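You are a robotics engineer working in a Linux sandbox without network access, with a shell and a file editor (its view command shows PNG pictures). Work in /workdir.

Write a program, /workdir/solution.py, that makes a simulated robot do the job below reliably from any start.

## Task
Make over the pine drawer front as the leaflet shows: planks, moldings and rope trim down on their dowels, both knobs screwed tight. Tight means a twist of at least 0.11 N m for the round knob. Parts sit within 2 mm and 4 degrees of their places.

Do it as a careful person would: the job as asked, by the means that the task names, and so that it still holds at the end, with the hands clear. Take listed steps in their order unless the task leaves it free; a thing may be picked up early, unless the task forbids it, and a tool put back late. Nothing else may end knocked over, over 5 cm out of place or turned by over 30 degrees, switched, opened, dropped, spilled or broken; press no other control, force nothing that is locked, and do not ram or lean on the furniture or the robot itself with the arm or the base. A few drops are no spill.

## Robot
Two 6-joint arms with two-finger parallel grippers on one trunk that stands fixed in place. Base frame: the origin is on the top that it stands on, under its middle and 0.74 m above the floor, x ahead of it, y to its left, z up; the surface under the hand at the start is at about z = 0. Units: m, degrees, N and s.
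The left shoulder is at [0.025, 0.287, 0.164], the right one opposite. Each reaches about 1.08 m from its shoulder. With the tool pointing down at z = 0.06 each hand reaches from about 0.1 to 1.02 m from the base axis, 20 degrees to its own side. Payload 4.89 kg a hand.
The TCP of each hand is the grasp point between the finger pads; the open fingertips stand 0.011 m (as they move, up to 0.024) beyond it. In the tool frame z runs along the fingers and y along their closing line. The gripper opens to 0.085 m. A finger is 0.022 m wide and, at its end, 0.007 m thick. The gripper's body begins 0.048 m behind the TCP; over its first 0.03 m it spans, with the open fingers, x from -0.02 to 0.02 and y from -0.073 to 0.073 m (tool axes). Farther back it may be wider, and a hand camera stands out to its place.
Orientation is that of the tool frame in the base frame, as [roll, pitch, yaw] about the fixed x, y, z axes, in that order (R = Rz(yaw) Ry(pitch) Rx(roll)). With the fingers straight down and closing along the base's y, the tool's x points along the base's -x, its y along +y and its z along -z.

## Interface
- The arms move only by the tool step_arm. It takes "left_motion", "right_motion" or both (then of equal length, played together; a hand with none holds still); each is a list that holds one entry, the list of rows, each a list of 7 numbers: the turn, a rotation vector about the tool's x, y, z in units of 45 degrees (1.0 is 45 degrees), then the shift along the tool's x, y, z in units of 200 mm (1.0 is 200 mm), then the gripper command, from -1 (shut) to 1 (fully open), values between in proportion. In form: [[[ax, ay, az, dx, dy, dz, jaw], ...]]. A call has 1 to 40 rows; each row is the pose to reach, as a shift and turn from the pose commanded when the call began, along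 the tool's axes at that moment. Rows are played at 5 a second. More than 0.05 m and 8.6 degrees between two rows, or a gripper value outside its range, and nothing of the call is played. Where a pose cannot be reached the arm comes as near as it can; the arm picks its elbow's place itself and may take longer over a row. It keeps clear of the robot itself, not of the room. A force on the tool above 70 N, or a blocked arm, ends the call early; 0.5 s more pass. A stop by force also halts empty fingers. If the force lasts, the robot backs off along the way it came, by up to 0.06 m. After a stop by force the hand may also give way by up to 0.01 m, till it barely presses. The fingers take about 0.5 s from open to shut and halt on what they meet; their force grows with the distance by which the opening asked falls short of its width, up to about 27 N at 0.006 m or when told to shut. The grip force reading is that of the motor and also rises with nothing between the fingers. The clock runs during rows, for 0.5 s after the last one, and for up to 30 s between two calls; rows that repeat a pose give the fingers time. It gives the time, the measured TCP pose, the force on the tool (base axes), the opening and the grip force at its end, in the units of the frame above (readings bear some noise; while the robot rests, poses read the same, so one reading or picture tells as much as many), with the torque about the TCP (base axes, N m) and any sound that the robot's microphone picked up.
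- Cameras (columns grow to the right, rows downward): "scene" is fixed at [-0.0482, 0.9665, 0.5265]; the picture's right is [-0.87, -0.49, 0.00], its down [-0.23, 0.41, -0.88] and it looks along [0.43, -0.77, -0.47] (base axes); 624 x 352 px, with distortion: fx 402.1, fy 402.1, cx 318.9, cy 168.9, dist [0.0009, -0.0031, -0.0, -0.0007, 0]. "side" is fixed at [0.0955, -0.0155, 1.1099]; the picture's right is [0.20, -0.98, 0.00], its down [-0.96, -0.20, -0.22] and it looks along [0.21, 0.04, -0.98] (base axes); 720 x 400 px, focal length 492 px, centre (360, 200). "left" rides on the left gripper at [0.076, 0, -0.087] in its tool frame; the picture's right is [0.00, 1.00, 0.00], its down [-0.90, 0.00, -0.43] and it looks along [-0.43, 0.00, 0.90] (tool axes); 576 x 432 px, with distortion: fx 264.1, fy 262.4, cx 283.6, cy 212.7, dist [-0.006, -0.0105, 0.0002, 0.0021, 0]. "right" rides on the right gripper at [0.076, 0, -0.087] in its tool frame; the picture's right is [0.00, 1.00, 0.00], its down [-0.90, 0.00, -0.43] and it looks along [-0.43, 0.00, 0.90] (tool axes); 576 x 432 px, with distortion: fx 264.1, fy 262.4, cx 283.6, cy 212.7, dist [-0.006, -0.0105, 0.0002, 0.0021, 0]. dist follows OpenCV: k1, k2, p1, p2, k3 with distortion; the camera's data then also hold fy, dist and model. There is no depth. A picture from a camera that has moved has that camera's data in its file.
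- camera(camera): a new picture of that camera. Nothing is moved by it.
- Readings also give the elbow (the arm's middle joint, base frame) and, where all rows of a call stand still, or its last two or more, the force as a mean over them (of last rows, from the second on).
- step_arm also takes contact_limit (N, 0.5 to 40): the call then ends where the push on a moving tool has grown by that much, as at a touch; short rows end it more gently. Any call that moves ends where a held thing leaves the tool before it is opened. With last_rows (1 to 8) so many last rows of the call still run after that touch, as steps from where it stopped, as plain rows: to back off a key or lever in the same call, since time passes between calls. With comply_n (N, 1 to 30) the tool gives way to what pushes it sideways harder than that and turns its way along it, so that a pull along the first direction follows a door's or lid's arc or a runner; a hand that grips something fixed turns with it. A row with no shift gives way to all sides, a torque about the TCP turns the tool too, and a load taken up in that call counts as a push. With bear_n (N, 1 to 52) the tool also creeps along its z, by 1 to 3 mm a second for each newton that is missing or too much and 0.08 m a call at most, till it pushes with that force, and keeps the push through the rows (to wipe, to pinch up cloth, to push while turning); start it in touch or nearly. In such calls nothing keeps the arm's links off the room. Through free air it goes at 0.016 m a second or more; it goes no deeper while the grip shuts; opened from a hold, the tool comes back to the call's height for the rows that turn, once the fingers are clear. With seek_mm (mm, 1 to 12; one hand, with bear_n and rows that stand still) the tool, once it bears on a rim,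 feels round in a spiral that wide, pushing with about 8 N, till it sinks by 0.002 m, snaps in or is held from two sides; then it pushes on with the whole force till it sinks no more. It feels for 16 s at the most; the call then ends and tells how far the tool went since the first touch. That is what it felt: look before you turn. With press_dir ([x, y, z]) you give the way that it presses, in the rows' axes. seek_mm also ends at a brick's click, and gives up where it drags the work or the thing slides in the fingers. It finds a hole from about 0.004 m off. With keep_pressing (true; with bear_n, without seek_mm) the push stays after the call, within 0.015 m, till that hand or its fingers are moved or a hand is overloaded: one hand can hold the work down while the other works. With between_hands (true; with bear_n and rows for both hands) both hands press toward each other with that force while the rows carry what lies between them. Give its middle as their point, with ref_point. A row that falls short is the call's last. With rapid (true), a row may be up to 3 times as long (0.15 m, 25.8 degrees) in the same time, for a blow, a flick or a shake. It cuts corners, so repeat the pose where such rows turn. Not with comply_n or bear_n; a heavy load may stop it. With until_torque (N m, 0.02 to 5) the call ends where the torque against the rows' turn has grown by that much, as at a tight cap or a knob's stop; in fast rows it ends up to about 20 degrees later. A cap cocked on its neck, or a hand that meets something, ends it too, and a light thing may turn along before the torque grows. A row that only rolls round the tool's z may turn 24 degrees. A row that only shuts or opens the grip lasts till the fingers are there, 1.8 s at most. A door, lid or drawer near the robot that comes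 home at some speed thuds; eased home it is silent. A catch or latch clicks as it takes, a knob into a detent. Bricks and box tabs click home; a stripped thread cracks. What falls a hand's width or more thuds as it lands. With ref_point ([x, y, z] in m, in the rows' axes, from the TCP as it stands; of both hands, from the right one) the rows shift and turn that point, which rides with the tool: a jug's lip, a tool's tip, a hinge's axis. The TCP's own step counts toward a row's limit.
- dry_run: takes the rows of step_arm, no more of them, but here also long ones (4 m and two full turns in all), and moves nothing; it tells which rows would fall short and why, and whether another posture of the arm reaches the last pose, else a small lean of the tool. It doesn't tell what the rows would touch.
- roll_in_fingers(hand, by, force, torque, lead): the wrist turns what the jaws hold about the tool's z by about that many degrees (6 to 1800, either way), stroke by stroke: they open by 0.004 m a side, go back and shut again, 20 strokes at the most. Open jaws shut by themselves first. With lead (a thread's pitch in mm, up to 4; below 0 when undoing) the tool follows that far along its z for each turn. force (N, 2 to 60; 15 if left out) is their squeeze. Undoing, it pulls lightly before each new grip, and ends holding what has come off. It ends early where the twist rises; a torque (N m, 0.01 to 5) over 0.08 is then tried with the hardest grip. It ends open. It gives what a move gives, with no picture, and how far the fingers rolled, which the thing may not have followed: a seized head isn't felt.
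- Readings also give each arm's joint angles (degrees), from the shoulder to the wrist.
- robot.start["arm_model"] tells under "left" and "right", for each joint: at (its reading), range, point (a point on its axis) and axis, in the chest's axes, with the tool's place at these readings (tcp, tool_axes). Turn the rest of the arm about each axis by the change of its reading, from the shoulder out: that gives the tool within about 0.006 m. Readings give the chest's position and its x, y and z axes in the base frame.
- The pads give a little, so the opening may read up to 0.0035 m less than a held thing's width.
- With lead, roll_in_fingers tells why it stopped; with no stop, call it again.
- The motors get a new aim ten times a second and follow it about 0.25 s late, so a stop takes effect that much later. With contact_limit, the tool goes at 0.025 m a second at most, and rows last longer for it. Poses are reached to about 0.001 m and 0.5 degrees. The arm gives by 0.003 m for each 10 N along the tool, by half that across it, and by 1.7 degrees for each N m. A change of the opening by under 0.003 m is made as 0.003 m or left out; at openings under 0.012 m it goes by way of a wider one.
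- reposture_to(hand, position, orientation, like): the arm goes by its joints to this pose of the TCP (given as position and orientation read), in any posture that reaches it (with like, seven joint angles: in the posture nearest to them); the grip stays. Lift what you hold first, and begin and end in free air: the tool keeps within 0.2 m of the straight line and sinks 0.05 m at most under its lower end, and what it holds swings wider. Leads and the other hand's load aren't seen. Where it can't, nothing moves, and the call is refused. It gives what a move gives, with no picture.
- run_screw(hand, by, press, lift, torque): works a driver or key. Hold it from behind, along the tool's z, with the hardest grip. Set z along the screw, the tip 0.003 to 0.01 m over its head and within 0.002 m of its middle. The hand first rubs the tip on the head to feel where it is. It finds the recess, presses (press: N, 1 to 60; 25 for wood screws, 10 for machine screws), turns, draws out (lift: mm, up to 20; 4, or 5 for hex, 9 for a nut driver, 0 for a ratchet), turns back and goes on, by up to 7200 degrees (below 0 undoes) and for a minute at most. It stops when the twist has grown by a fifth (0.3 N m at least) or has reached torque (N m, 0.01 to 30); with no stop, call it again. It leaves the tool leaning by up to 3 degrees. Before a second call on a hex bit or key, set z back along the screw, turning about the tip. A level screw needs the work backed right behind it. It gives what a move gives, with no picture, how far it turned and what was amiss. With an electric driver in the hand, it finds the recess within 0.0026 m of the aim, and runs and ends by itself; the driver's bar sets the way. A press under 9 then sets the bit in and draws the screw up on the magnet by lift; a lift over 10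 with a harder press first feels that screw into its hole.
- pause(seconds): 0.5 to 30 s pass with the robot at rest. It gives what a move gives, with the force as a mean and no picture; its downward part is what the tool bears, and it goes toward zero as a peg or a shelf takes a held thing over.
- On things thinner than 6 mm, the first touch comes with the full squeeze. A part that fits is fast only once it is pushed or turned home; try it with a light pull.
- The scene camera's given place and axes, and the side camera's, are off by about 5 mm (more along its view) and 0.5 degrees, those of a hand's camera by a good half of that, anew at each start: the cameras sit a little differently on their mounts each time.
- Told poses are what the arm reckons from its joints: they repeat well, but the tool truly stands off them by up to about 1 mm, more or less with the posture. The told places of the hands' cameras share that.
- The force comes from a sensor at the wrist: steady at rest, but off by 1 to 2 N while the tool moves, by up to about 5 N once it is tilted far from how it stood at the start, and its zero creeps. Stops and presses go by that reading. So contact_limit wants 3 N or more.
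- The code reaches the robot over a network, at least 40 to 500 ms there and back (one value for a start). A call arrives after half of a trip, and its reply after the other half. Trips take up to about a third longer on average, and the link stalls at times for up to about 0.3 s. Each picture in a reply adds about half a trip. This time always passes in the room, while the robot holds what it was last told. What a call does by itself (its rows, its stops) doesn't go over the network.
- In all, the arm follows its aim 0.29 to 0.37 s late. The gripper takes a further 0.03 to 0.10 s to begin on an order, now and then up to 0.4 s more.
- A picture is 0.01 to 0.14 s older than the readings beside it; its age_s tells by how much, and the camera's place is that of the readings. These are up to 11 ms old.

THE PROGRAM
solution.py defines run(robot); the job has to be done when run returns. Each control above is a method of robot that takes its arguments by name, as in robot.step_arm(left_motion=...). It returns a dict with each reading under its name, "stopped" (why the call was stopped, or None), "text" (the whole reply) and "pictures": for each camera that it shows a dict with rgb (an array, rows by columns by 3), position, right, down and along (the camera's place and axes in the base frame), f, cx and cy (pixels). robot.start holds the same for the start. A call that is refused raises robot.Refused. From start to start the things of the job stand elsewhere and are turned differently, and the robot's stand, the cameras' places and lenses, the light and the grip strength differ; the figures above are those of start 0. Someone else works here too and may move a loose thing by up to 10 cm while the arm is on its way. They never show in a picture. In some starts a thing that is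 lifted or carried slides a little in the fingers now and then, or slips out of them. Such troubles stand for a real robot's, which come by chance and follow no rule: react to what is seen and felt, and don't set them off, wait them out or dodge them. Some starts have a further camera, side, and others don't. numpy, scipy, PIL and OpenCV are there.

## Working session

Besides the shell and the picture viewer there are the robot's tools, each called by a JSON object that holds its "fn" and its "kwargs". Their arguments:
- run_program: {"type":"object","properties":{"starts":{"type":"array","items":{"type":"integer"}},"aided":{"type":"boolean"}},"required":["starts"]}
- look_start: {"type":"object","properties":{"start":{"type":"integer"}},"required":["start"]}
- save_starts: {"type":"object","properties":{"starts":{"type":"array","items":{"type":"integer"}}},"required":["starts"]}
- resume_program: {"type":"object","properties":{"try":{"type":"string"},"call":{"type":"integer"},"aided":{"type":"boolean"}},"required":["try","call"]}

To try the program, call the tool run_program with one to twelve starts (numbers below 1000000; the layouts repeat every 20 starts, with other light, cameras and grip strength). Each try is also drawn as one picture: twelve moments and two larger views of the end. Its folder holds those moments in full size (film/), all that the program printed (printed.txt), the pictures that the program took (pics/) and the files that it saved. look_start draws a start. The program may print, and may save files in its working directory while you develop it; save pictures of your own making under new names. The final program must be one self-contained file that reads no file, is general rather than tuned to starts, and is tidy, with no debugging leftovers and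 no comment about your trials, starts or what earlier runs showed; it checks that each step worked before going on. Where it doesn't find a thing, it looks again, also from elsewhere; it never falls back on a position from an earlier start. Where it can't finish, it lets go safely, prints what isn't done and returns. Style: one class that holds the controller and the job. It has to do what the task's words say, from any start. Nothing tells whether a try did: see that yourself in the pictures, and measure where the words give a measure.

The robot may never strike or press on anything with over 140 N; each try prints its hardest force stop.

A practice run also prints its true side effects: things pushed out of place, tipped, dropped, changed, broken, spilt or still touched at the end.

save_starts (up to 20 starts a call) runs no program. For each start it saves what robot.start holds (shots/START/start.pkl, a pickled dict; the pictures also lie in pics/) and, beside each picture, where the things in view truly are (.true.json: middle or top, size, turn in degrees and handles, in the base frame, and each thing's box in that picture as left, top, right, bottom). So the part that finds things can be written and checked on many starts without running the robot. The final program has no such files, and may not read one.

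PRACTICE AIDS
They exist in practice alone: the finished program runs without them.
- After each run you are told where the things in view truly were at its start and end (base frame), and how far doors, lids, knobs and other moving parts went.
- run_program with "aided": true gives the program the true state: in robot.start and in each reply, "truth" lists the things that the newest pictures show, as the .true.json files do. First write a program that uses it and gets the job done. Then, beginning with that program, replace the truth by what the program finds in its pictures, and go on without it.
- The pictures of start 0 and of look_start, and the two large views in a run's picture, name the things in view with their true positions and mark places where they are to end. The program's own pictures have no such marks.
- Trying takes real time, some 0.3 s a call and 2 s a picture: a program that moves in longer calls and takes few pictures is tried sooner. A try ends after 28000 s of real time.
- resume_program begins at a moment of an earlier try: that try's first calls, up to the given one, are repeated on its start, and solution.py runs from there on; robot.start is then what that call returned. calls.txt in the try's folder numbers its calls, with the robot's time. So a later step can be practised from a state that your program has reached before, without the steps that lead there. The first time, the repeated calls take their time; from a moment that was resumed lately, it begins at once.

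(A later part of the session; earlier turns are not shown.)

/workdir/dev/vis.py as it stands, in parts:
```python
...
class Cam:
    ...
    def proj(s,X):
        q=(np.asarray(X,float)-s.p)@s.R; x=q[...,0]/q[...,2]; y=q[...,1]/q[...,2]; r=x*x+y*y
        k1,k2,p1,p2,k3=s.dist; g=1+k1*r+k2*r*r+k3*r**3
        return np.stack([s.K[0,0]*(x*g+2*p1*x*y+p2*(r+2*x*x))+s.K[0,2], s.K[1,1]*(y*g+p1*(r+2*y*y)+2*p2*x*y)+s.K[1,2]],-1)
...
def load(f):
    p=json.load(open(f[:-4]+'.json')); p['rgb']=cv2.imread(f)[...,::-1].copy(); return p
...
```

```bash
cd /workdir; cat > dev/t7.py <<'E'
from vis import *
def pts(t,fu=0.45,fv=0.25,z=None):
    a=np.radians(t['yaw']);u,v=np.meshgrid(np.linspace(-fu,fu,30)*t['size'][0],np.linspace(-fv,fv,5)*t['size'][1])
    return np.stack([t['centre'][0]+u*np.cos(a)-v*np.sin(a),t['centre'][1]+u*np.sin(a)+v*np.cos(a),u*0+(z or t['foot_top_z'][1]-0.001)],-1).reshape(-1,3)
for s in range(0,20):
    st=pickle.load(open(f'shots/{s}/start.pkl','rb'))
    T=json.load(open(f'shots/{s}/pics/000_side.true.json'))['things']
    for h in ('left','right'):
        c=Cam(st['pictures'][h]); img=cv2.blur(c.rgb.astype(np.float32),(3,3)); L=np.log(img+2)
        a=L[...,1]-(L[...,0]+L[...,2])/2;b=L[...,0]-L[...,2]
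        m=(a>0.08)&(L[...,1]-L[...,0]>0.08)&(img[...,1]>30)
        out=f'{s} {h[0]} board n{m.sum()//1000} {np.median(img[m],0).round()} a{np.median(a[m]):.2f} b{np.median(b[m]):.2f}|'
        for n in('long molding','dark plank','drilled plank','rope trim'):
            tt=[t for t in T if t['name']==n]
            uv=c.proj(np.vstack([pts(t) for t in tt])).round().astype(int); uv=uv[(uv[:,0]>=0)&(uv[:,0]<576)&(uv[:,1]>=0)&(uv[:,1]<240)]
            if len(uv)>20: out+=f' {n[:4]} {np.median(img[uv[:,1],uv[:,0],1]):.0f} a{np.median(a[uv[:,1],uv[:,0]]):.2f} b{np.median(b[uv[:,1],uv[:,0]]):.2f}'
        print(out,'| grip',np.median(img[400:,60:140].reshape(-1,3),0).round(),'noise',np.std((c.rgb[...,1].astype(float)-img[...,1])[m][np.abs((c.rgb[...,1].astype(float)-img[...,1])[m])<8]).round(1))
E
python3 dev/t7.py
```

```text
0 l board n58 [66. 82. 77.] a0.13 b-0.18| long 69 a-0.00 b-0.11 dark 51 a-0.05 b-0.06 dril 85 a-0.05 b-0.05 | grip [22. 23. 22.] noise 1.4
0 r board n38 [61. 73. 67.] a0.13 b-0.07| long 92 a-0.01 b-0.08 dark 82 a0.05 b0.27 dril 78 a0.08 b-0.08 rope 69 a0.03 b0.08 | grip [63. 68. 70.] noise 0.9
1 l board n50 [66. 81. 76.] a0.14 b-0.14| long 69 a0.01 b-0.07 dark 49 a-0.05 b-0.05 dril 71 a-0.07 b0.05 | grip [25. 26. 24.] noise 1.4
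1 r board n41 [66. 79. 72.] a0.14 b-0.09| long 85 a-0.00 b-0.09 rope 70 a0.04 b0.08 | grip [26. 27. 26.] noise 1.6
2 l board n44 [65. 89. 90.] a0.15 b-0.32| long 78 a0.01 b-0.26 dark 81 a-0.02 b-0.27 dril 101 a-0.03 b-0.17 rope 97 a0.15 b-0.28 | grip [18. 23. 25.] noise 1.4
2 r board n46 [60. 76. 72.] a0.14 b-0.15| long 79 a-0.00 b-0.14 rope 72 a0.03 b-0.04 | grip [25. 26. 27.] noise 0.9
3 l board n54 [84. 99. 90.] a0.13 b-0.07| long 79 a-0.01 b-0.02 dark 93 a-0.03 b0.03 dril 126 a-0.05 b0.09 | grip [21. 20. 19.] noise 1.3
3 r board n40 [70. 83. 76.] a0.13 b-0.09| long 97 a-0.01 b-0.04 rope 76 a0.03 b0.01 | grip [24. 24. 25.] noise 1.4
4 l board n52 [60. 71. 67.] a0.12 b-0.14| long 62 a-0.02 b-0.06 dark 47 a-0.08 b-0.03 dril 74 a-0.09 b0.05 | grip [17. 17. 16.] noise 1.1
4 r board n44 [65. 76. 67.] a0.14 b-0.04| long 91 a-0.01 b-0.04 dark 83 a0.13 b-0.03 dril 83 a0.09 b-0.01 rope 63 a0.04 b0.05 | grip [27. 27. 25.] noise 2.0
5 l board n15 [ 80. 100.  94.] a0.14 b-0.16| dark 104 a0.05 b0.31 rope 81 a0.02 b-0.05 | grip [16. 17. 18.] noise 1.9
5 r board n43 [62. 75. 67.] a0.15 b-0.07| long 80 a0.01 b-0.02 dark 73 a0.09 b-0.06 rope 71 a0.04 b0.02 | grip [23. 24. 24.] noise 1.3
6 l board n54 [71. 84. 76.] a0.13 b-0.05| long 70 a-0.01 b0.01 dark 83 a-0.04 b0.04 dril 114 a-0.05 b0.10 rope 67 a0.13 b-0.03 | grip [16. 15. 14.] noise 1.3
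6 r board n36 [62. 77. 71.] a0.15 b-0.13| long 99 a-0.00 b-0.11 dark 91 a0.05 b0.28 dril 96 a0.05 b0.20 rope 76 a0.03 b-0.01 | grip [21. 21. 22.] noise 1.7
7 l board n46 [54. 72. 71.] a0.15 b-0.27| long 60 a0.02 b-0.23 dark 61 a-0.02 b-0.13 dril 82 a-0.04 b-0.03 | grip [18. 21. 23.] noise 1.9
7 r board n17 [58. 76. 74.] a0.14 b-0.24| dark 51 a0.03 b-0.14 dril 44 a0.03 b-0.12 | grip [19. 22. 25.] noise 2.1
8 l board n41 [ 82. 100.  91.] a0.14 b-0.14| long 85 a0.00 b-0.05 dark 85 a-0.04 b-0.22 dril 89 a-0.07 b-0.06 rope 77 a0.13 b-0.04 | grip [31. 31. 29.] noise 1.3
8 r board n48 [73. 91. 82.] a0.15 b-0.10| long 102 a0.00 b-0.11 dark 90 a0.08 b-0.13 rope 91 a0.04 b0.04 | grip [35. 35. 34.] noise 2.0
9 l board n47 [62. 75. 72.] a0.12 b-0.16| long 69 a-0.02 b-0.09 dark 47 a-0.07 b-0.01 dril 65 a-0.09 b0.10 | grip [26. 27. 29.] noise 1.5
9 r board n34 [66. 90. 88.] a0.16 b-0.25| long 101 a0.01 b-0.26 dark 77 a0.06 b0.11 dril 90 a0.06 b0.19 rope 91 a0.05 b-0.14 | grip [29. 35. 38.] noise 1.5
10 l board n51 [71. 88. 86.] a0.12 b-0.19| long 68 a-0.02 b-0.13 dark 68 a-0.05 b-0.05 dril 99 a-0.07 b0.01 rope 72 a0.04 b-0.15 | grip [16. 16. 15.] noise 1.6
10 r board n41 [66. 85. 82.] a0.14 b-0.21| long 116 a-0.00 b-0.18 dark 109 a0.09 b-0.20 dril 107 a0.12 b-0.23 rope 91 a0.03 b-0.12 | grip [24. 27. 27.] noise 1.4
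11 l board n28 [ 89. 108.  96.] a0.15 b-0.08| long 86 a0.02 b-0.00 dark 115 a0.03 b0.02 rope 79 a0.08 b0.04 | grip [21. 20. 17.] noise 1.9
11 r board n32 [81. 95. 85.] a0.14 b-0.07| long 98 a0.00 b-0.07 dark 98 a0.07 b-0.07 dril 98 a0.08 b-0.03 rope 100 a0.04 b0.06 | grip [108. 113. 110.] noise 1.5
12 l board n46 [60. 74. 67.] a0.15 b-0.12| long 64 a0.01 b-0.06 dark 61 a-0.02 b0.01 dril 84 a-0.04 b0.09 | grip [23. 24. 23.] noise 1.5
12 r board n38 [65. 84. 76.] a0.17 b-0.15| long 95 a0.02 b-0.12 dark 81 a0.07 b0.15 dril 83 a0.09 b-0.04 rope 75 a0.06 b-0.04 | grip [24. 27. 27.] noise 1.7
13 l board n11 [82. 95. 87.] a0.12 b-0.04| dark 88 a0.03 b0.10 rope 78 a0.01 b0.10 | grip [26. 24. 23.] noise 2.2
13 r board n31 [76. 86. 75.] a0.12 b-0.02| long 83 a-0.03 b-0.01 dark 81 a0.01 b0.29 dril 83 a0.01 b0.43 rope 76 a0.01 b0.04 | grip [29. 28. 27.] noise 2.0
14 l board n53 [68. 85. 79.] a0.15 b-0.14| long 75 a0.01 b-0.07 dark 66 a-0.03 b-0.08 dril 95 a-0.04 b-0.01 | grip [19. 19. 18.] noise 1.4
14 r board n46 [58. 74. 69.] a0.16 b-0.16| long 88 a0.01 b-0.16 dark 80 a0.09 b-0.17 rope 69 a0.05 b0.02 | grip [22. 24. 24.] noise 1.9
15 l board n48 [62. 76. 71.] a0.14 b-0.16| long 68 a0.00 b-0.07 dark 39 a-0.07 b0.00 dril 55 a-0.10 b0.14 | grip [28. 28. 27.] noise 2.0
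15 r board n46 [60. 75. 68.] a0.15 b-0.10| long 80 a-0.01 b-0.11 dark 73 a0.09 b-0.14 rope 78 a0.04 b0.03 | grip [28. 29. 28.] noise 1.9
16 l board n32 [75. 83. 70.] a0.13 b0.05| long 67 a-0.01 b0.14 dark 61 a-0.04 b0.13 dril 92 a-0.05 b0.16 rope 32 a0.05 b0.25 | grip [22. 18. 15.] noise 1.8
16 r board n21 [69. 80. 69.] a0.14 b-0.01| long 96 a-0.01 b-0.05 dark 48 a0.05 b0.54 dril 44 a0.05 b0.61 rope 60 a0.04 b0.09 | grip [25. 25. 23.] noise 1.4
17 l board n44 [66. 83. 79.] a0.14 b-0.19| long 67 a0.01 b-0.13 dark 42 a-0.07 b0.12 dril 60 a-0.08 b0.28 | grip [16. 17. 17.] noise 1.6
17 r board n48 [55. 69. 66.] a0.14 b-0.18| long 86 a-0.01 b-0.14 dark 80 a0.08 b-0.16 rope 69 a0.03 b-0.08 | grip [23. 25. 26.] noise 1.8
18 l board n53 [68. 81. 74.] a0.13 b-0.07| long 74 a-0.01 b-0.02 dark 74 a-0.05 b0.08 dril 98 a-0.06 b0.16 | grip [24. 25. 26.] noise 1.3
18 r board n22 [63. 72. 63.] a0.13 b0.01| dark 81 a0.04 b0.52 dril 68 a0.05 b0.55 rope 71 a0.01 b0.10 | grip [30. 29. 29.] noise 0.8
19 l board n25 [74. 90. 82.] a0.14 b-0.11| long 61 a0.00 b-0.02 dark 76 a0.04 b0.02 rope 52 a0.02 b0.13 | grip [19. 18. 17.] noise 2.1
19 r board n40 [55. 69. 63.] a0.15 b-0.12| long 65 a0.00 b-0.11 dark 66 a0.12 b-0.14 rope 83 a0.03 b-0.05 | grip [19. 20. 19.] noise 1.9
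```

```bash
cd /workdir; cat > dev/v_core.py <<'E'
"""Makes over the pine drawer front: planks, moldings, rope trim and knobs."""
import math
from types import SimpleNamespace

import cv2
import numpy as np
from scipy.spatial.transform import Rotation

# ---------------------------------------------------------------- the kit
# A pose is [x, y, z, roll, pitch, yaw] (m, degrees). Every thing has its origin in the
# middle of its underside, with x along its length. A molding's long edge is on its -y side.

BOARD_TOP = 0.009
FRONT_SIZE = (0.340, 0.166, 0.018)
DOWEL = ((0.003, 0.0), (0.003, 0.0055), (0.0018, 0.008))   # (radius, height): foot, shoulder, tip
STUD = ((0.003, 0.0), (0.003, 0.0192), (0.0023, 0.020))


def prism(length, profile, mitred=False):
    """Corners of a bar with this (y, z) profile."""
    edge = min(y for y, _ in profile)
    return np.array([(side * (length / 2 - mitred * (y - edge)), y, z)
                     for y, z in profile for side in (-1, 1)])


def block(length, width, height):
    return prism(length, [(s * width / 2, z) for s in (-1, 1) for z in (0, height)])


def ring(radius, height, count=24):
    angle = np.linspace(0, 2 * np.pi, count, endpoint=False)
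    return np.c_[radius * np.cos(angle), radius * np.sin(angle), np.full(count, height)]


MOLDING = [(-0.011, 0), (-0.011, 0.014), (-0.009, 0.0162), (-0.006, 0.017), (0.006, 0.0157),
           (0.011, 0.0135), (0.011, 0)]
ROPE = [(-0.007, 0), (-0.007, 0.011), (-0.003, 0.0152), (0, 0.016), (0.003, 0.0152), (0.007, 0.011),
        (0.007, 0)]
KNOB = [(0.0115, 0.0215), (0.018, 0.0235), (0.018, 0.0285), (0.013, 0.033), (0.004, 0.035)]
KINDS = {
    'front': SimpleNamespace(size=FRONT_SIZE, corners=block(*FRONT_SIZE)),
    'dark plank': SimpleNamespace(size=(0.295, 0.0343, 0.012), corners=block(0.295, 0.0343, 0.012)),
    'drilled plank': SimpleNamespace(size=(0.295, 0.0343, 0.012), corners=block(0.295, 0.0343, 0.012)),
    'long molding': SimpleNamespace(size=(0.339, 0.022, 0.017), corners=prism(0.339, MOLDING, True)),
    'short molding': SimpleNamespace(size=(0.149, 0.022, 0.017), corners=prism(0.149, MOLDING, True)),
    'rope trim': SimpleNamespace(size=(0.340, 0.014, 0.016), corners=prism(0.340, ROPE)),
    'knob': SimpleNamespace(size=(0.036, 0.036, 0.035), corners=np.vstack([ring(r, z) for r, z in KNOB])),
}

# Places on the drawer front, in the leaflet's order: kind, x, y, yaw, pin, distance of its two pins.
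PLACES = [
    ('dark plank', 0, 0.0433, 0, DOWEL, 0.115),
    ('dark plank', 0, -0.0273, 0, DOWEL, 0.115),
    ('drilled plank', 0, 0.008, 0, STUD, 0.085),
    ('long molding', 0, 0.072, 180, DOWEL, 0.100),
    ('long molding', 0, -0.056, 0, DOWEL, 0.100),
    ('short molding', -0.159, 0.008, -90, DOWEL, 0.035),
    ('short molding', 0.159, 0.008, 90, DOWEL, 0.035),
    ('rope trim', 0, -0.0756, 0, DOWEL, 0.060),
]


# ---------------------------------------------------------------- geometry

def matrix(pose):
    frame = np.eye(4)
    frame[:3, :3] = Rotation.from_euler('xyz', pose[3:], degrees=True).as_matrix()
    frame[:3, 3] = pose[:3]
    return frame


def pose_of(frame):
    return np.r_[frame[:3, 3], Rotation.from_matrix(frame[:3, :3]).as_euler('xyz', degrees=True)]


def carry(frame, points):
    return np.asarray(points, float) @ frame[:3, :3].T + frame[:3, 3]


def wrap(angle, period=360.0):
    return (angle + period / 2) % period - period / 2


def fingertip(opening):
    """How far the fingertips stand beyond the TCP; the fingers swing on an arc."""
    return math.sqrt(0.05715 ** 2 - (opening / 2 - 0.0062) ** 2) - 0.03305


def gripper_blocks(opening):
    """Convex pieces, in the tool frame, that hide what lies behind them from the hand's camera."""
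    tip, half = fingertip(opening), opening / 2
    pieces = [[(x, y, z) for x in (-0.03, 0.03) for y in (-0.04, 0.04) for z in (-0.075, -0.045)]]
    for side in (-1, 1):
        pad = [(half, tip), (half + 0.013, tip), (half + 0.018, tip - 0.04), (half, tip - 0.04)]
        links = [(half + 0.001, tip - 0.034), (half + 0.04, tip - 0.032), (0.078, -0.075), (0.005, -0.075)]
        pieces.append([(x, side * y, z) for x in (-0.012, 0.012) for y, z in pad])
        pieces.append([(x, side * y, z) for x in (-0.02, 0.02) for y, z in links])
    return [np.array(piece) for piece in pieces]


# ---------------------------------------------------------------- pictures

def project(view, points):
    """Pixels of points in the base frame."""
    local = (np.asarray(points, float) - view.camera[:3, 3]) @ view.camera[:3, :3]
    depth = np.maximum(local[..., 2], 0.004)
    x, y = local[..., 0] / depth, local[..., 1] / depth
    k1, k2, p1, p2, k3 = view.dist
    r = np.minimum(x * x + y * y, 2.5)
    gain = 1 + r * (k1 + r * (k2 + r * k3))
    near = r < 2.5
    return np.stack([view.fx * (x * gain + near * (2 * p1 * x * y + p2 * (r + 2 * x * x))) + view.cx,
                     view.fy * (y * gain + near * (2 * p2 * x * y + p1 * (r + 2 * y * y))) + view.cy], -1)


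def sample(image, pixels):
    pixels = np.asarray(pixels, np.float32)
    return cv2.remap(image, pixels[..., 0], pixels[..., 1], cv2.INTER_LINEAR, borderMode=cv2.BORDER_REPLICATE)


def balanced(rgb):
    """The picture with its colour cast taken out, going by the green work board."""
    image = rgb.astype(np.float32)
    red, green, blue = np.log(cv2.blur(image, (5, 5))[::3, ::3] + 2).transpose(2, 0, 1)
    board = (green - (red + blue) / 2 > 0.085) & (green - red > 0.06) & (green > math.log(30))
    if board.sum() > 300:
        image *= np.exp([np.median((green - red)[board]) - 0.18, 0, np.median((green - blue)[board]) - 0.11],
                        dtype=np.float32)
    return image


def greenness(image):
    """Positive on the work board, about zero on grey and negative on wood."""
    return image[..., 1] - 0.7 * image[..., 0] - 0.3 * image[..., 2]


def cover(view, pieces, margin=0):
    """Mask of the pixels that these convex pieces cover."""
    mask = np.zeros(view.image.shape[:2], np.uint8)
    for piece in pieces:
        hull = cv2.convexHull(np.clip(project(view, piece), -8000, 8000).round().astype(np.int32))
        cv2.fillConvexPoly(mask, hull, 1)
    if margin:
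        kernel = cv2.getStructuringElement(cv2.MORPH_ELLIPSE, (2 * abs(margin) + 1,) * 2)
        mask = cv2.dilate(mask, kernel) if margin > 0 else cv2.erode(mask, kernel)
    return mask > 0


def in_sight(hidden, pixels, border=3):
    height, width = hidden.shape
    col, row = np.round(pixels).astype(int).T
    inside = (col >= border) & (col < width - border) & (row >= border) & (row < height - border)
    return inside & ~hidden[np.clip(row, 0, height - 1), np.clip(col, 0, width - 1)]


def outline(view, corners, frame, spacing=3.0):
    """Points on the outline of a convex body (its own frame), their pixels and outward normals."""
    pixels = project(view, carry(frame, corners))
    order = cv2.convexHull(pixels.astype(np.float32), returnPoints=False)[:, 0]
    points, runs = [], []
    for a, b in zip(order, np.roll(order, -1)):
        length = min(np.linalg.norm(pixels[b] - pixels[a]), 1500)
        count = int(length / spacing + 0.6)
        share = (np.arange(count) + 0.5) / max(count, 1)
        points.append(corners[a] + share[:, None] * (corners[b] - corners[a]))
        runs.append(np.tile(corners[b] - corners[a], (count, 1)))
    points, runs = np.vstack(points), np.vstack(runs)
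    at = project(view, carry(frame, points))
    along = project(view, carry(frame, points + 1e-3 * runs)) - at
    along /= np.linalg.norm(along, axis=1, keepdims=True) + 1e-12
    return points, at, np.c_[along[:, 1], -along[:, 0]]


def find_edges(view, at, normals, reach, on_board):
    """Offset along each normal of the best edge near it (pixels), and that edge's strength."""
    steps = np.arange(-reach - 2, reach + 2.01, 0.5)
    tangents = np.c_[-normals[:, 1], normals[:, 0]]
    lines = at[:, None] + steps[None, :, None] * normals[:, None]
    colours = np.mean([sample(view.image, lines + s * tangents[:, None]) for s in (-1.5, -0.5, 0.5, 1.5)], 0)
    colours = cv2.GaussianBlur(colours, (5, 1), 1.0)
    change = colours[:, 4:] - colours[:, :-4]
    level = (colours[:, 4:, 1] + colours[:, :-4, 1]) / 2 + 25
    if on_board:
        slope = greenness(change)
    else:
        slope = np.sqrt(greenness(change) ** 2 + (0.3 * change.mean(2)) ** 2
                        + (0.3 * (change[..., 0] - change[..., 2])) ** 2)
    steps = steps[2:-2]
    best = np.argmax(slope * np.exp(-0.5 * (steps / (1.2 * reach)) ** 2), 1)
    inner = np.clip(best, 1, len(steps) - 2)
    rows = np.arange(len(at))
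    before, peak, after = slope[rows, inner - 1], slope[rows, inner], slope[rows, inner + 1]
    fine = np.clip(0.5 * (after - before) / np.maximum(2 * peak - before - after, 1e-6), -1, 1)
    return steps[inner] + 0.5 * fine, np.where(best == inner, peak / level[rows, inner], 0)


def find_pin(view, frame, shape, reach):
    """Pixel of the tip of a dowel or stud expected at this frame, and how well it matches (0 to 1)."""
    circles = [project(view, carry(frame, ring(r, z))) for r, z in shape]
    low, high = np.floor(np.vstack(circles).min(0)) - 3, np.ceil(np.vstack(circles).max(0)) + 3
    width, height = (high - low + 1).astype(int)
    zoom = 5
    labels = np.zeros((height * zoom, width * zoom), np.uint8)
    for label, points in enumerate((np.vstack(circles[:2]), np.vstack(circles[1:]), circles[2]), 1):
        hull = cv2.convexHull(np.round(((points - low + 0.5) * zoom - 0.5) * 16).astype(np.int32))
        cv2.fillConvexPoly(labels, hull, label, cv2.LINE_8, 4)
    ys, xs = np.mgrid[:height * zoom, :width * zoom].astype(np.float32) / zoom
    shades = [(labels == label) * ramp for label in range(4)
              for ramp in (np.float32(1), xs - width / 2, ys - height / 2)[:1 if label == 3 else 3]]
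    shades = [cv2.resize(cv2.GaussianBlur(s, (0, 0), 0.6 * zoom), (width, height), interpolation=cv2.INTER_AREA)
              for s in shades]
    near = cv2.dilate(cv2.resize(labels, (width, height), interpolation=cv2.INTER_NEAREST),
                      cv2.getStructuringElement(cv2.MORPH_ELLIPSE, (5, 5))) > 0
    pixels = np.argwhere(near)[:, ::-1] + low
    with_pin = np.linalg.qr(np.array([s[near] for s in shades], float).T)[0]
    without = np.linalg.qr(np.c_[np.ones(len(pixels)), pixels - pixels.mean(0)])[0]
    shift = np.zeros(2)
    for span, step in ((reach, 1.0), (0.75, 0.25), (0.2, 0.1)):
        grid = np.arange(-span, span + 1e-6, step)
        shifts = np.stack(np.meshgrid(grid, grid), -1).reshape(-1, 2) + shift
        where = (pixels[None] + shifts[:, None]).astype(np.float32)
        seen = cv2.remap(view.image, where[..., 0], where[..., 1], cv2.INTER_CUBIC,
                         borderMode=cv2.BORDER_REPLICATE).astype(float).transpose(0, 2, 1)
        total = (seen ** 2).sum((1, 2))
        match = 1 - (total - ((seen @ with_pin) ** 2).sum((1, 2))) / (total - ((seen @ without) ** 2).sum((1, 2)) + 1)
        shift = shifts[np.argmax(match)]
    return project(view, carry(frame, [0, 0, shape[2][1]])) + shift, match.max()


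def observe(view, frame, bodies, pins=(), hiders=(), reach=3, on_board=True):
    """Measures the outline of convex bodies and the pins that ride on this frame.

    Gives points in that frame, the pixels where they were seen, the directions in which those
    pixels count, weights, and how many outline points were looked for.
    """
    hidden = view.gripper | cover(view, hiders, 3)
    points, pixels, normals, weights, tried = [np.zeros((0, 3))], [np.zeros((0, 2))], [np.zeros((0, 2))], [[]], 0
    for index, corners in enumerate(bodies):
        others = [carry(frame, b) for k, b in enumerate(bodies) if k != index]
        on_body, at, outward = outline(view, corners, frame)
        keep = in_sight(hidden, at)
        if others:
            keep &= in_sight(cover(view, others), at + outward)
        if keep.any():
            offset, strength = find_edges(view, at[keep], outward[keep], reach, on_board)
            good = strength > 0.018
            tried += keep.sum()
            points.append(on_body[keep][good])
            pixels.append((at[keep] + offset[:, None] * outward[keep])[good])
            normals.append(outward[keep][good])
            weights.append(np.minimum(strength[good] / 0.05, 1))
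    for place, shape in pins:
        pin = frame @ matrix(np.r_[place, 0, 0, 0])
        if in_sight(hidden, project(view, carry(pin, np.vstack([ring(0.004, z, 6) for _, z in shape]))), 4).all():
            pixel, match = find_pin(view, pin, shape, reach)
            if match > 0.75:
                points.append(np.tile(np.add(place, [0, 0, shape[2][1]]), (2, 1)))
                pixels.append(np.tile(pixel, (2, 1)))
                normals.append(np.eye(2))
                weights.append([PIN_WEIGHT] * 2)
    return SimpleNamespace(points=np.vstack(points), pixels=np.vstack(pixels), normals=np.vstack(normals),
                           weights=np.concatenate(weights), tried=tried)


PIN_WEIGHT = 12.0


def misses(view, frame, seen):
    return ((project(view, carry(frame, seen.points)) - seen.pixels) * seen.normals).sum(1)


def robust_solve(residuals, start, prior, spread, weights, scales):
    """Least squares that sheds outliers; spread is how far each value may stray from its prior (0: fixed)."""
    values = np.array(start, float)
    free = np.flatnonzero(spread)
    unit = np.asarray(spread, float)[free]
    for scale in scales:
        error = residuals(values)
        slopes = np.array([(residuals(values + np.eye(len(values))[k] * u * 1e-3) - error) / 1e-3
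                           for k, u in zip(free, unit)]).T
        weight = weights / (1 + (error / scale) ** 2) ** 2
        normal = slopes.T @ (slopes * weight[:, None]) + np.eye(len(free))
        values[free] -= unit * np.linalg.solve(normal, slopes.T @ (error * weight) + (values - prior)[free] / unit)
    doubt = np.zeros(len(values))
    doubt[free] = unit * np.sqrt(np.diag(np.linalg.inv(normal)))
    return values, doubt


FLAT = (0.02, 0.02, 0, 0, 0, 10)


def fit_pose(views, pose, bodies, spread=FLAT, pins=(), hiders=(), reaches=(8, 4, 2), on_board=True):
    """Refines a pose so that the thing's outline and pins fall where the pictures show them."""
    prior = np.array(pose, float)
    pose = prior.copy()
    for reach in reaches:
        seen = [observe(v, matrix(pose), bodies, pins if reach <= 4 else (), hiders, reach, on_board) for v in views]
        weights = np.concatenate([s.weights for s in seen])
        if len(weights) < 10:
            return SimpleNamespace(pose=prior, doubt=np.array(spread, float), share=0.0, pins=0, seen=seen)

        def residuals(values):
            return np.concatenate([misses(v, matrix(values), s) for v, s in zip(views, seen)])
        pose, doubt = robust_solve(residuals, pose, prior, spread, weights, [2 * reach, reach, reach / 2, reach / 2])
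    close = np.abs(residuals(pose)) < 1.2
    is_pin = weights > 1
    return SimpleNamespace(pose=pose, doubt=doubt, share=(close & ~is_pin).sum() / max(sum(s.tried for s in seen), 1),
                           pins=int(close[is_pin].reshape(-1, 2).all(1).sum()), seen=seen)


def pins_of(place):
    """The two pins of a place, in the drawer front's frame."""
    _, x, y, yaw, shape, distance = place
    frame = matrix([x, y, FRONT_SIZE[2], 0, 0, yaw])
    return [(carry(frame, [side * distance, 0, 0]), shape) for side in (-1, 1)]


def make_view(picture, tool, mount, opening):
    """A picture of a hand's camera, placed by the hand's pose and the camera's mount."""
    view = SimpleNamespace(image=balanced(picture['rgb']), tool=tool, camera=tool @ mount, opening=opening,
                           fx=picture['f'], fy=picture.get('fy', picture['f']), cx=picture['cx'], cy=picture['cy'],
                           dist=np.asarray(picture.get('dist', np.zeros(5)), float))
    view.gripper = cover(view, [carry(tool, piece) for piece in gripper_blocks(opening)], 4)
    return view


def fit_mount(views, mount, front, told):
    """Finds how a hand's camera sits on its mount, from several views of the bare drawer front."""
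    pins = [pin for place in PLACES for pin in pins_of(place)]
    bodies = [KINDS['front'].corners]
    values = np.r_[pose_of(np.linalg.inv(told) @ mount), front]
    prior = np.r_[np.zeros(6), front]
    spread = [0.003, 0.003, 0.006, 0.3, 0.3, 0.3, 0.02, 0.02, 0.001, 0.1, 0.1, 5]
    seen = []
    for view in views:
        view.camera = view.tool @ mount
        own = fit_pose([view], front, bodies, (0.01, 0.01, 0.006, 0.5, 0.5, 3), pins, reaches=(16, 8, 4, 2))
        seen.append(own.seen[0])

    def residuals(trial):
        for view in views:
            view.camera = view.tool @ told @ matrix(trial[:6])
        return np.concatenate([misses(v, matrix(trial[6:]), s) for v, s in zip(views, seen)])
    weights = np.concatenate([s.weights for s in seen])
    values, _ = robust_solve(residuals, values, prior, spread, 0.05 * weights, [30, 15, 8, 4, 2, 1.5, 1.5, 1.5])
    error = residuals(values)
    shares = [np.mean(np.abs(misses(v, matrix(values[6:]), s)) < 1.2) if len(s.weights) else 0.0
              for v, s in zip(views, seen)]
    return told @ matrix(values[:6]), values[6:], shares
E
cat > dev/dbg.py <<'E'
from v_core import *
import pickle, json
np.set_printoptions(precision=4,suppress=True,linewidth=200)
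TOLD=np.eye(4); TOLD[:3,:3]=Rotation.from_matrix(np.c_[[0,1,0],[-0.9026,0,-0.4305],[-0.4305,0,0.9026]]).as_matrix(); TOLD[:3,3]=[0.0765,0,-0.087]
def view_of(s,mount=TOLD):
    h=s['hand'];st=s['read']
    return make_view(s['pic'],matrix(np.r_[st[h+'_position'],st[h+'_orientation']]),mount,st[h+'_opening'])
def draw(view,items=(),seen=(),k=2,gain=1.5,mask=True):
    im=np.clip(view.image*gain,0,255).astype(np.uint8)[...,::-1]
    im=cv2.resize(im,None,fx=k,fy=k,interpolation=cv2.INTER_CUBIC)
    P=lambda p:tuple(int(x) for x in np.round(((p+0.5)*k-0.5)*16))
    if mask:
        cs,_=cv2.findContours(cv2.resize(view.gripper.astype(np.uint8),None,fx=k,fy=k),cv2.RETR_LIST,cv2.CHAIN_APPROX_SIMPLE); cv2.drawContours(im,cs,-1,(255,100,0),1)
    for corners,pose in items:
        _,at,_=outline(view,corners,matrix(pose),4)
        for p in at:
            if np.abs(p).max()<2000: cv2.circle(im,P(p),8,(0,255,255),-1,cv2.LINE_AA,4)
    for s in seen:
        for p,w in zip(s.pixels,s.weights): cv2.circle(im,P(p),10 if w<=1 else 30,(0,0,255),-1 if w<=1 else 1,cv2.LINE_AA,4)
    return cv2.rotate(im,cv2.ROTATE_180)
def sheet(ims,cols,f='/workdir/pics/m1.png',sc=1):
    ims=list(ims)
    while len(ims)%cols: ims.append(ims[0]*0)
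    a=np.vstack([np.hstack(ims[i:i+cols]) for i in range(0,len(ims),cols)])
    if sc!=1: a=cv2.resize(a,None,fx=sc,fy=sc,interpolation=cv2.INTER_AREA)
    cv2.imwrite(f,a)
E
cat > dev/t8.py <<'E'
from dbg import *
import time
S=pickle.load(open('runs/003_start6/shots.pkl','rb'))
front=np.array([0.292,0.070,0.009,0,0,-90]); MT={}
for h,o in(('left',0),('right',17)):
    for idx in (range(13),(0,2,3,4,9,10),(0,2,8),(0,3,10),(0,1,7,4,9)):
        V=[view_of(S[o+i]) for i in idx]; t=time.time()
        m,fr,sh=fit_mount(V,TOLD,front,TOLD)
        e=pose_of(np.linalg.inv(TOLD)@m); work=carry(m@np.linalg.inv(TOLD),[0,0,0.03])-[0,0,0.03]
        print(h,len(V),e*[1e3,1e3,1e3,1,1,1],fr*[1e3,1e3,1e3,1,1,1],'work',(work*1000).round(2),np.round(sh,2),round(time.time()-t,1))
        MT.setdefault(h,m)
    for i in range(17):
        v=view_of(S[o+i],MT[h]); pins=[p for pl in PLACES for p in pins_of(pl)]
        a=fit_pose([v],front,[KINDS['front'].corners],pins=pins); b=fit_pose([v],front,[KINDS['front'].corners])
        print(i,(a.pose*[1e3,1e3,1e3,1,1,1])[[0,1,5]].round(2),round(a.share,2),a.pins,(b.pose*[1e3,1e3,1e3,1,1,1])[[0,1,5]].round(2))
pickle.dump(MT,open('dev/mt6.pkl','wb'))
ims=[]
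for i,k,p in((34,'short molding',[.285,-.15,.009,0,0,180]),(40,'rope trim',[.354,-.276,.009,0,0,0]),(47,'knob',[.42,-.151,.009,0,0,0]),(19,'front',front)):
    v=view_of(S[i],MT['right']); f=fit_pose([v],p,[KINDS[k].corners]); print(k,S[i]['hand'],f.pose,f.doubt,f.share)
    ims.append(draw(v,[(KINDS[k].corners,f.pose)],f.seen))
sheet(ims,2,sc=0.75)
E
python3 dev/t8.py
```

```text
left 13 [ 1.4134 -0.2678 -2.8866  0.0864 -0.0827 -0.037 ] [292.2036  70.1401   8.4584  -0.0162  -0.0279 -90.4429] work [ 1.66  1.23 -2.38] [1.   0.99 1.   0.44 1.   0.99 0.99 0.98 1.   1.   0.73 0.99 0.99] 0.9
left 6 [ 1.3785  0.1623 -3.6238  0.1273 -0.0763 -0.0287] [292.1863  70.138    9.214   -0.0162  -0.0294 -90.4551] work [ 1.67  1.2  -3.17] [1.   1.   0.45 1.   1.   0.75] 0.4
left 3 [ 0.0033 -0.1045 -2.9114 -0.0009 -0.0505 -0.0494] [292.5587  68.9456   8.8721  -0.003   -0.0032 -90.4095] work [ 1.35 -0.1  -2.58] [1. 1. 1.] 0.2
left 3 [ 1.2407 -0.6082 -4.0996 -0.0295  0.0055  0.0143] [292.2417  70.5172   9.7116   0.0006   0.003  -90.4858] work [ 2.25  1.25 -3.48] [1.   0.59 0.82] 0.2
left 5 [ 1.3431 -0.5044 -2.7836  0.027  -0.0761 -0.0103] [292.1726  70.1117   8.241   -0.0071  -0.0284 -90.4802] work [ 1.71  1.16 -2.26] [1.   0.99 0.98 1.   1.  ] 0.4
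0 [292.01  70.17 -90.45] 1.0 13 [292.03  70.12 -90.41]
1 [292.56  70.36 -90.51] 1.0 7 [292.66  70.51 -90.46]
2 [292.18  70.5  -90.41] 1.0 7 [292.16  70.6  -90.41]
3 [292.6   71.45 -90.56] 0.96 0 [292.37  71.72 -90.47]
4 [292.2   70.39 -90.5 ] 1.0 7 [292.13  70.52 -90.46]
5 [292.16  70.24 -90.43] 1.0 6 [292.15  70.34 -90.46]
6 [292.21  70.14 -90.44] 1.0 7 [292.18  70.12 -90.44]
7 [292.71  69.95 -90.35] 1.0 4 [292.77  69.73 -90.39]
8 [292.09  70.06 -90.44] 1.0 8 [292.09  69.94 -90.43]
9 [292.17  69.69 -90.49] 1.0 8 [292.08  69.37 -90.51]
10 [292.57  69.93 -90.32] 1.0 6 [292.15  69.52 -90.48]
11 [292.26  69.87 -90.46] 1.0 7 [292.2   69.74 -90.43]
12 [292.36  70.16 -90.35] 1.0 4 [292.34  70.06 -90.28]
13 [292.06  70.29 -90.4 ] 0.98 7 [292.    70.12 -90.36]
14 [292.35  70.15 -90.49] 0.99 6 [292.35  69.64 -90.47]
15 [292.18  69.94 -90.46] 0.98 6 [292.18  69.23 -90.46]
16 [292.22  70.37 -90.44] 1.0 2 [292.22  70.55 -90.44]
right 13 [ 1.7579  1.3614 -1.0403  0.0517  0.0073 -0.2715] [292.2512  70.3865   8.737   -0.0145   0.0121 -90.4194] work [-0.68  1.86 -1.46] [1.   1.   1.   0.46 1.   1.   1.   1.   0.99 1.   0.9  1.   0.98] 0.9
right 6 [ 1.8029  1.3551 -0.9619  0.0564  0.0023 -0.3021] [292.2205  70.4045   8.6057   0.0107   0.0037 -90.3854] work [-0.69  1.91 -1.38] [1.   1.   0.46 1.   1.   0.88] 0.5
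right 3 [ 1.7482  1.1078 -0.8498 -0.0693  0.0116  0.0009] [292.6602  70.4672   8.8147  -0.0035   0.0107 -90.6776] work [-0.78  1.78 -1.34] [1.   1.   0.99] 0.2
right 3 [ 2.2756  1.0525 -1.8021  0.0039 -0.0222 -0.1594] [292.2633  70.6931   9.3707  -0.0061   0.0057 -90.5362] work [-0.17  2.27 -2.07] [1.   0.78 0.95] 0.2
right 5 [ 1.4933  1.3441 -1.1492  0.0433  0.0599 -0.2534] [292.2623  70.4596   8.7843  -0.0186  -0.0004 -90.4386] work [-0.63  1.72 -1.56] [1. 1. 1. 1. 1.] 0.4
0 [292.35  70.33 -90.44] 1.0 12 [292.4   70.36 -90.48]
1 [292.28  70.45 -90.39] 1.0 8 [292.34  70.52 -90.41]
2 [291.93  70.45 -90.38] 1.0 7 [291.91  70.56 -90.4 ]
3 [292.77  71.04 -90.54] 0.67 3 [292.49  71.76 -90.39]
4 [292.38  70.67 -90.43] 1.0 7 [292.41  71.1  -90.47]
5 [292.28  70.46 -90.45] 1.0 6 [292.27  70.62 -90.42]
6 [292.17  70.31 -90.45] 1.0 5 [292.14  70.54 -90.5 ]
7 [292.18  70.63 -90.44] 1.0 4 [292.14  70.62 -90.47]
8 [292.32  70.36 -90.45] 1.0 4 [292.29  70.49 -90.45]
9 [292.1   70.43 -90.48] 1.0 8 [292.09  70.11 -90.49]
10 [292.21  70.17 -90.36] 1.0 6 [291.96  69.94 -90.41]
11 [292.35  70.18 -90.5 ] 1.0 8 [292.37  70.1  -90.52]
12 [292.23  70.4  -90.49] 1.0 4 [292.36  70.29 -90.43]
13 [292.33  70.27 -90.42] 0.99 4 [292.33  69.75 -90.42]
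14 [292.25  70.27 -90.48] 0.99 5 [292.26  69.98 -90.47]
15 [292.07  70.35 -90.4 ] 0.99 5 [292.09  70.11 -90.4 ]
16 [292.19  70.79 -90.41] 1.0 2 [292.19  69.75 -90.4 ]
short molding right [  0.2873  -0.1495   0.009    0.       0.     179.3995] [0.0002 0.0001 0.     0.     0.     0.1352] 0.746268656716418
rope trim right [ 0.354  -0.2771  0.009   0.      0.      2.3909] [0.02   0.0007 0.     0.     0.     0.2433] 0.10096153846153846
knob right [ 0.4203 -0.1503  0.009   0.      0.     -2.7713] [0.0001 0.0001 0.     0.     0.     3.3489] 0.782051282051282
front right [  0.2919   0.0706   0.009    0.       0.     -90.3968] [0.0001 0.0001 0.     0.     0.     0.0357] 1.0
```

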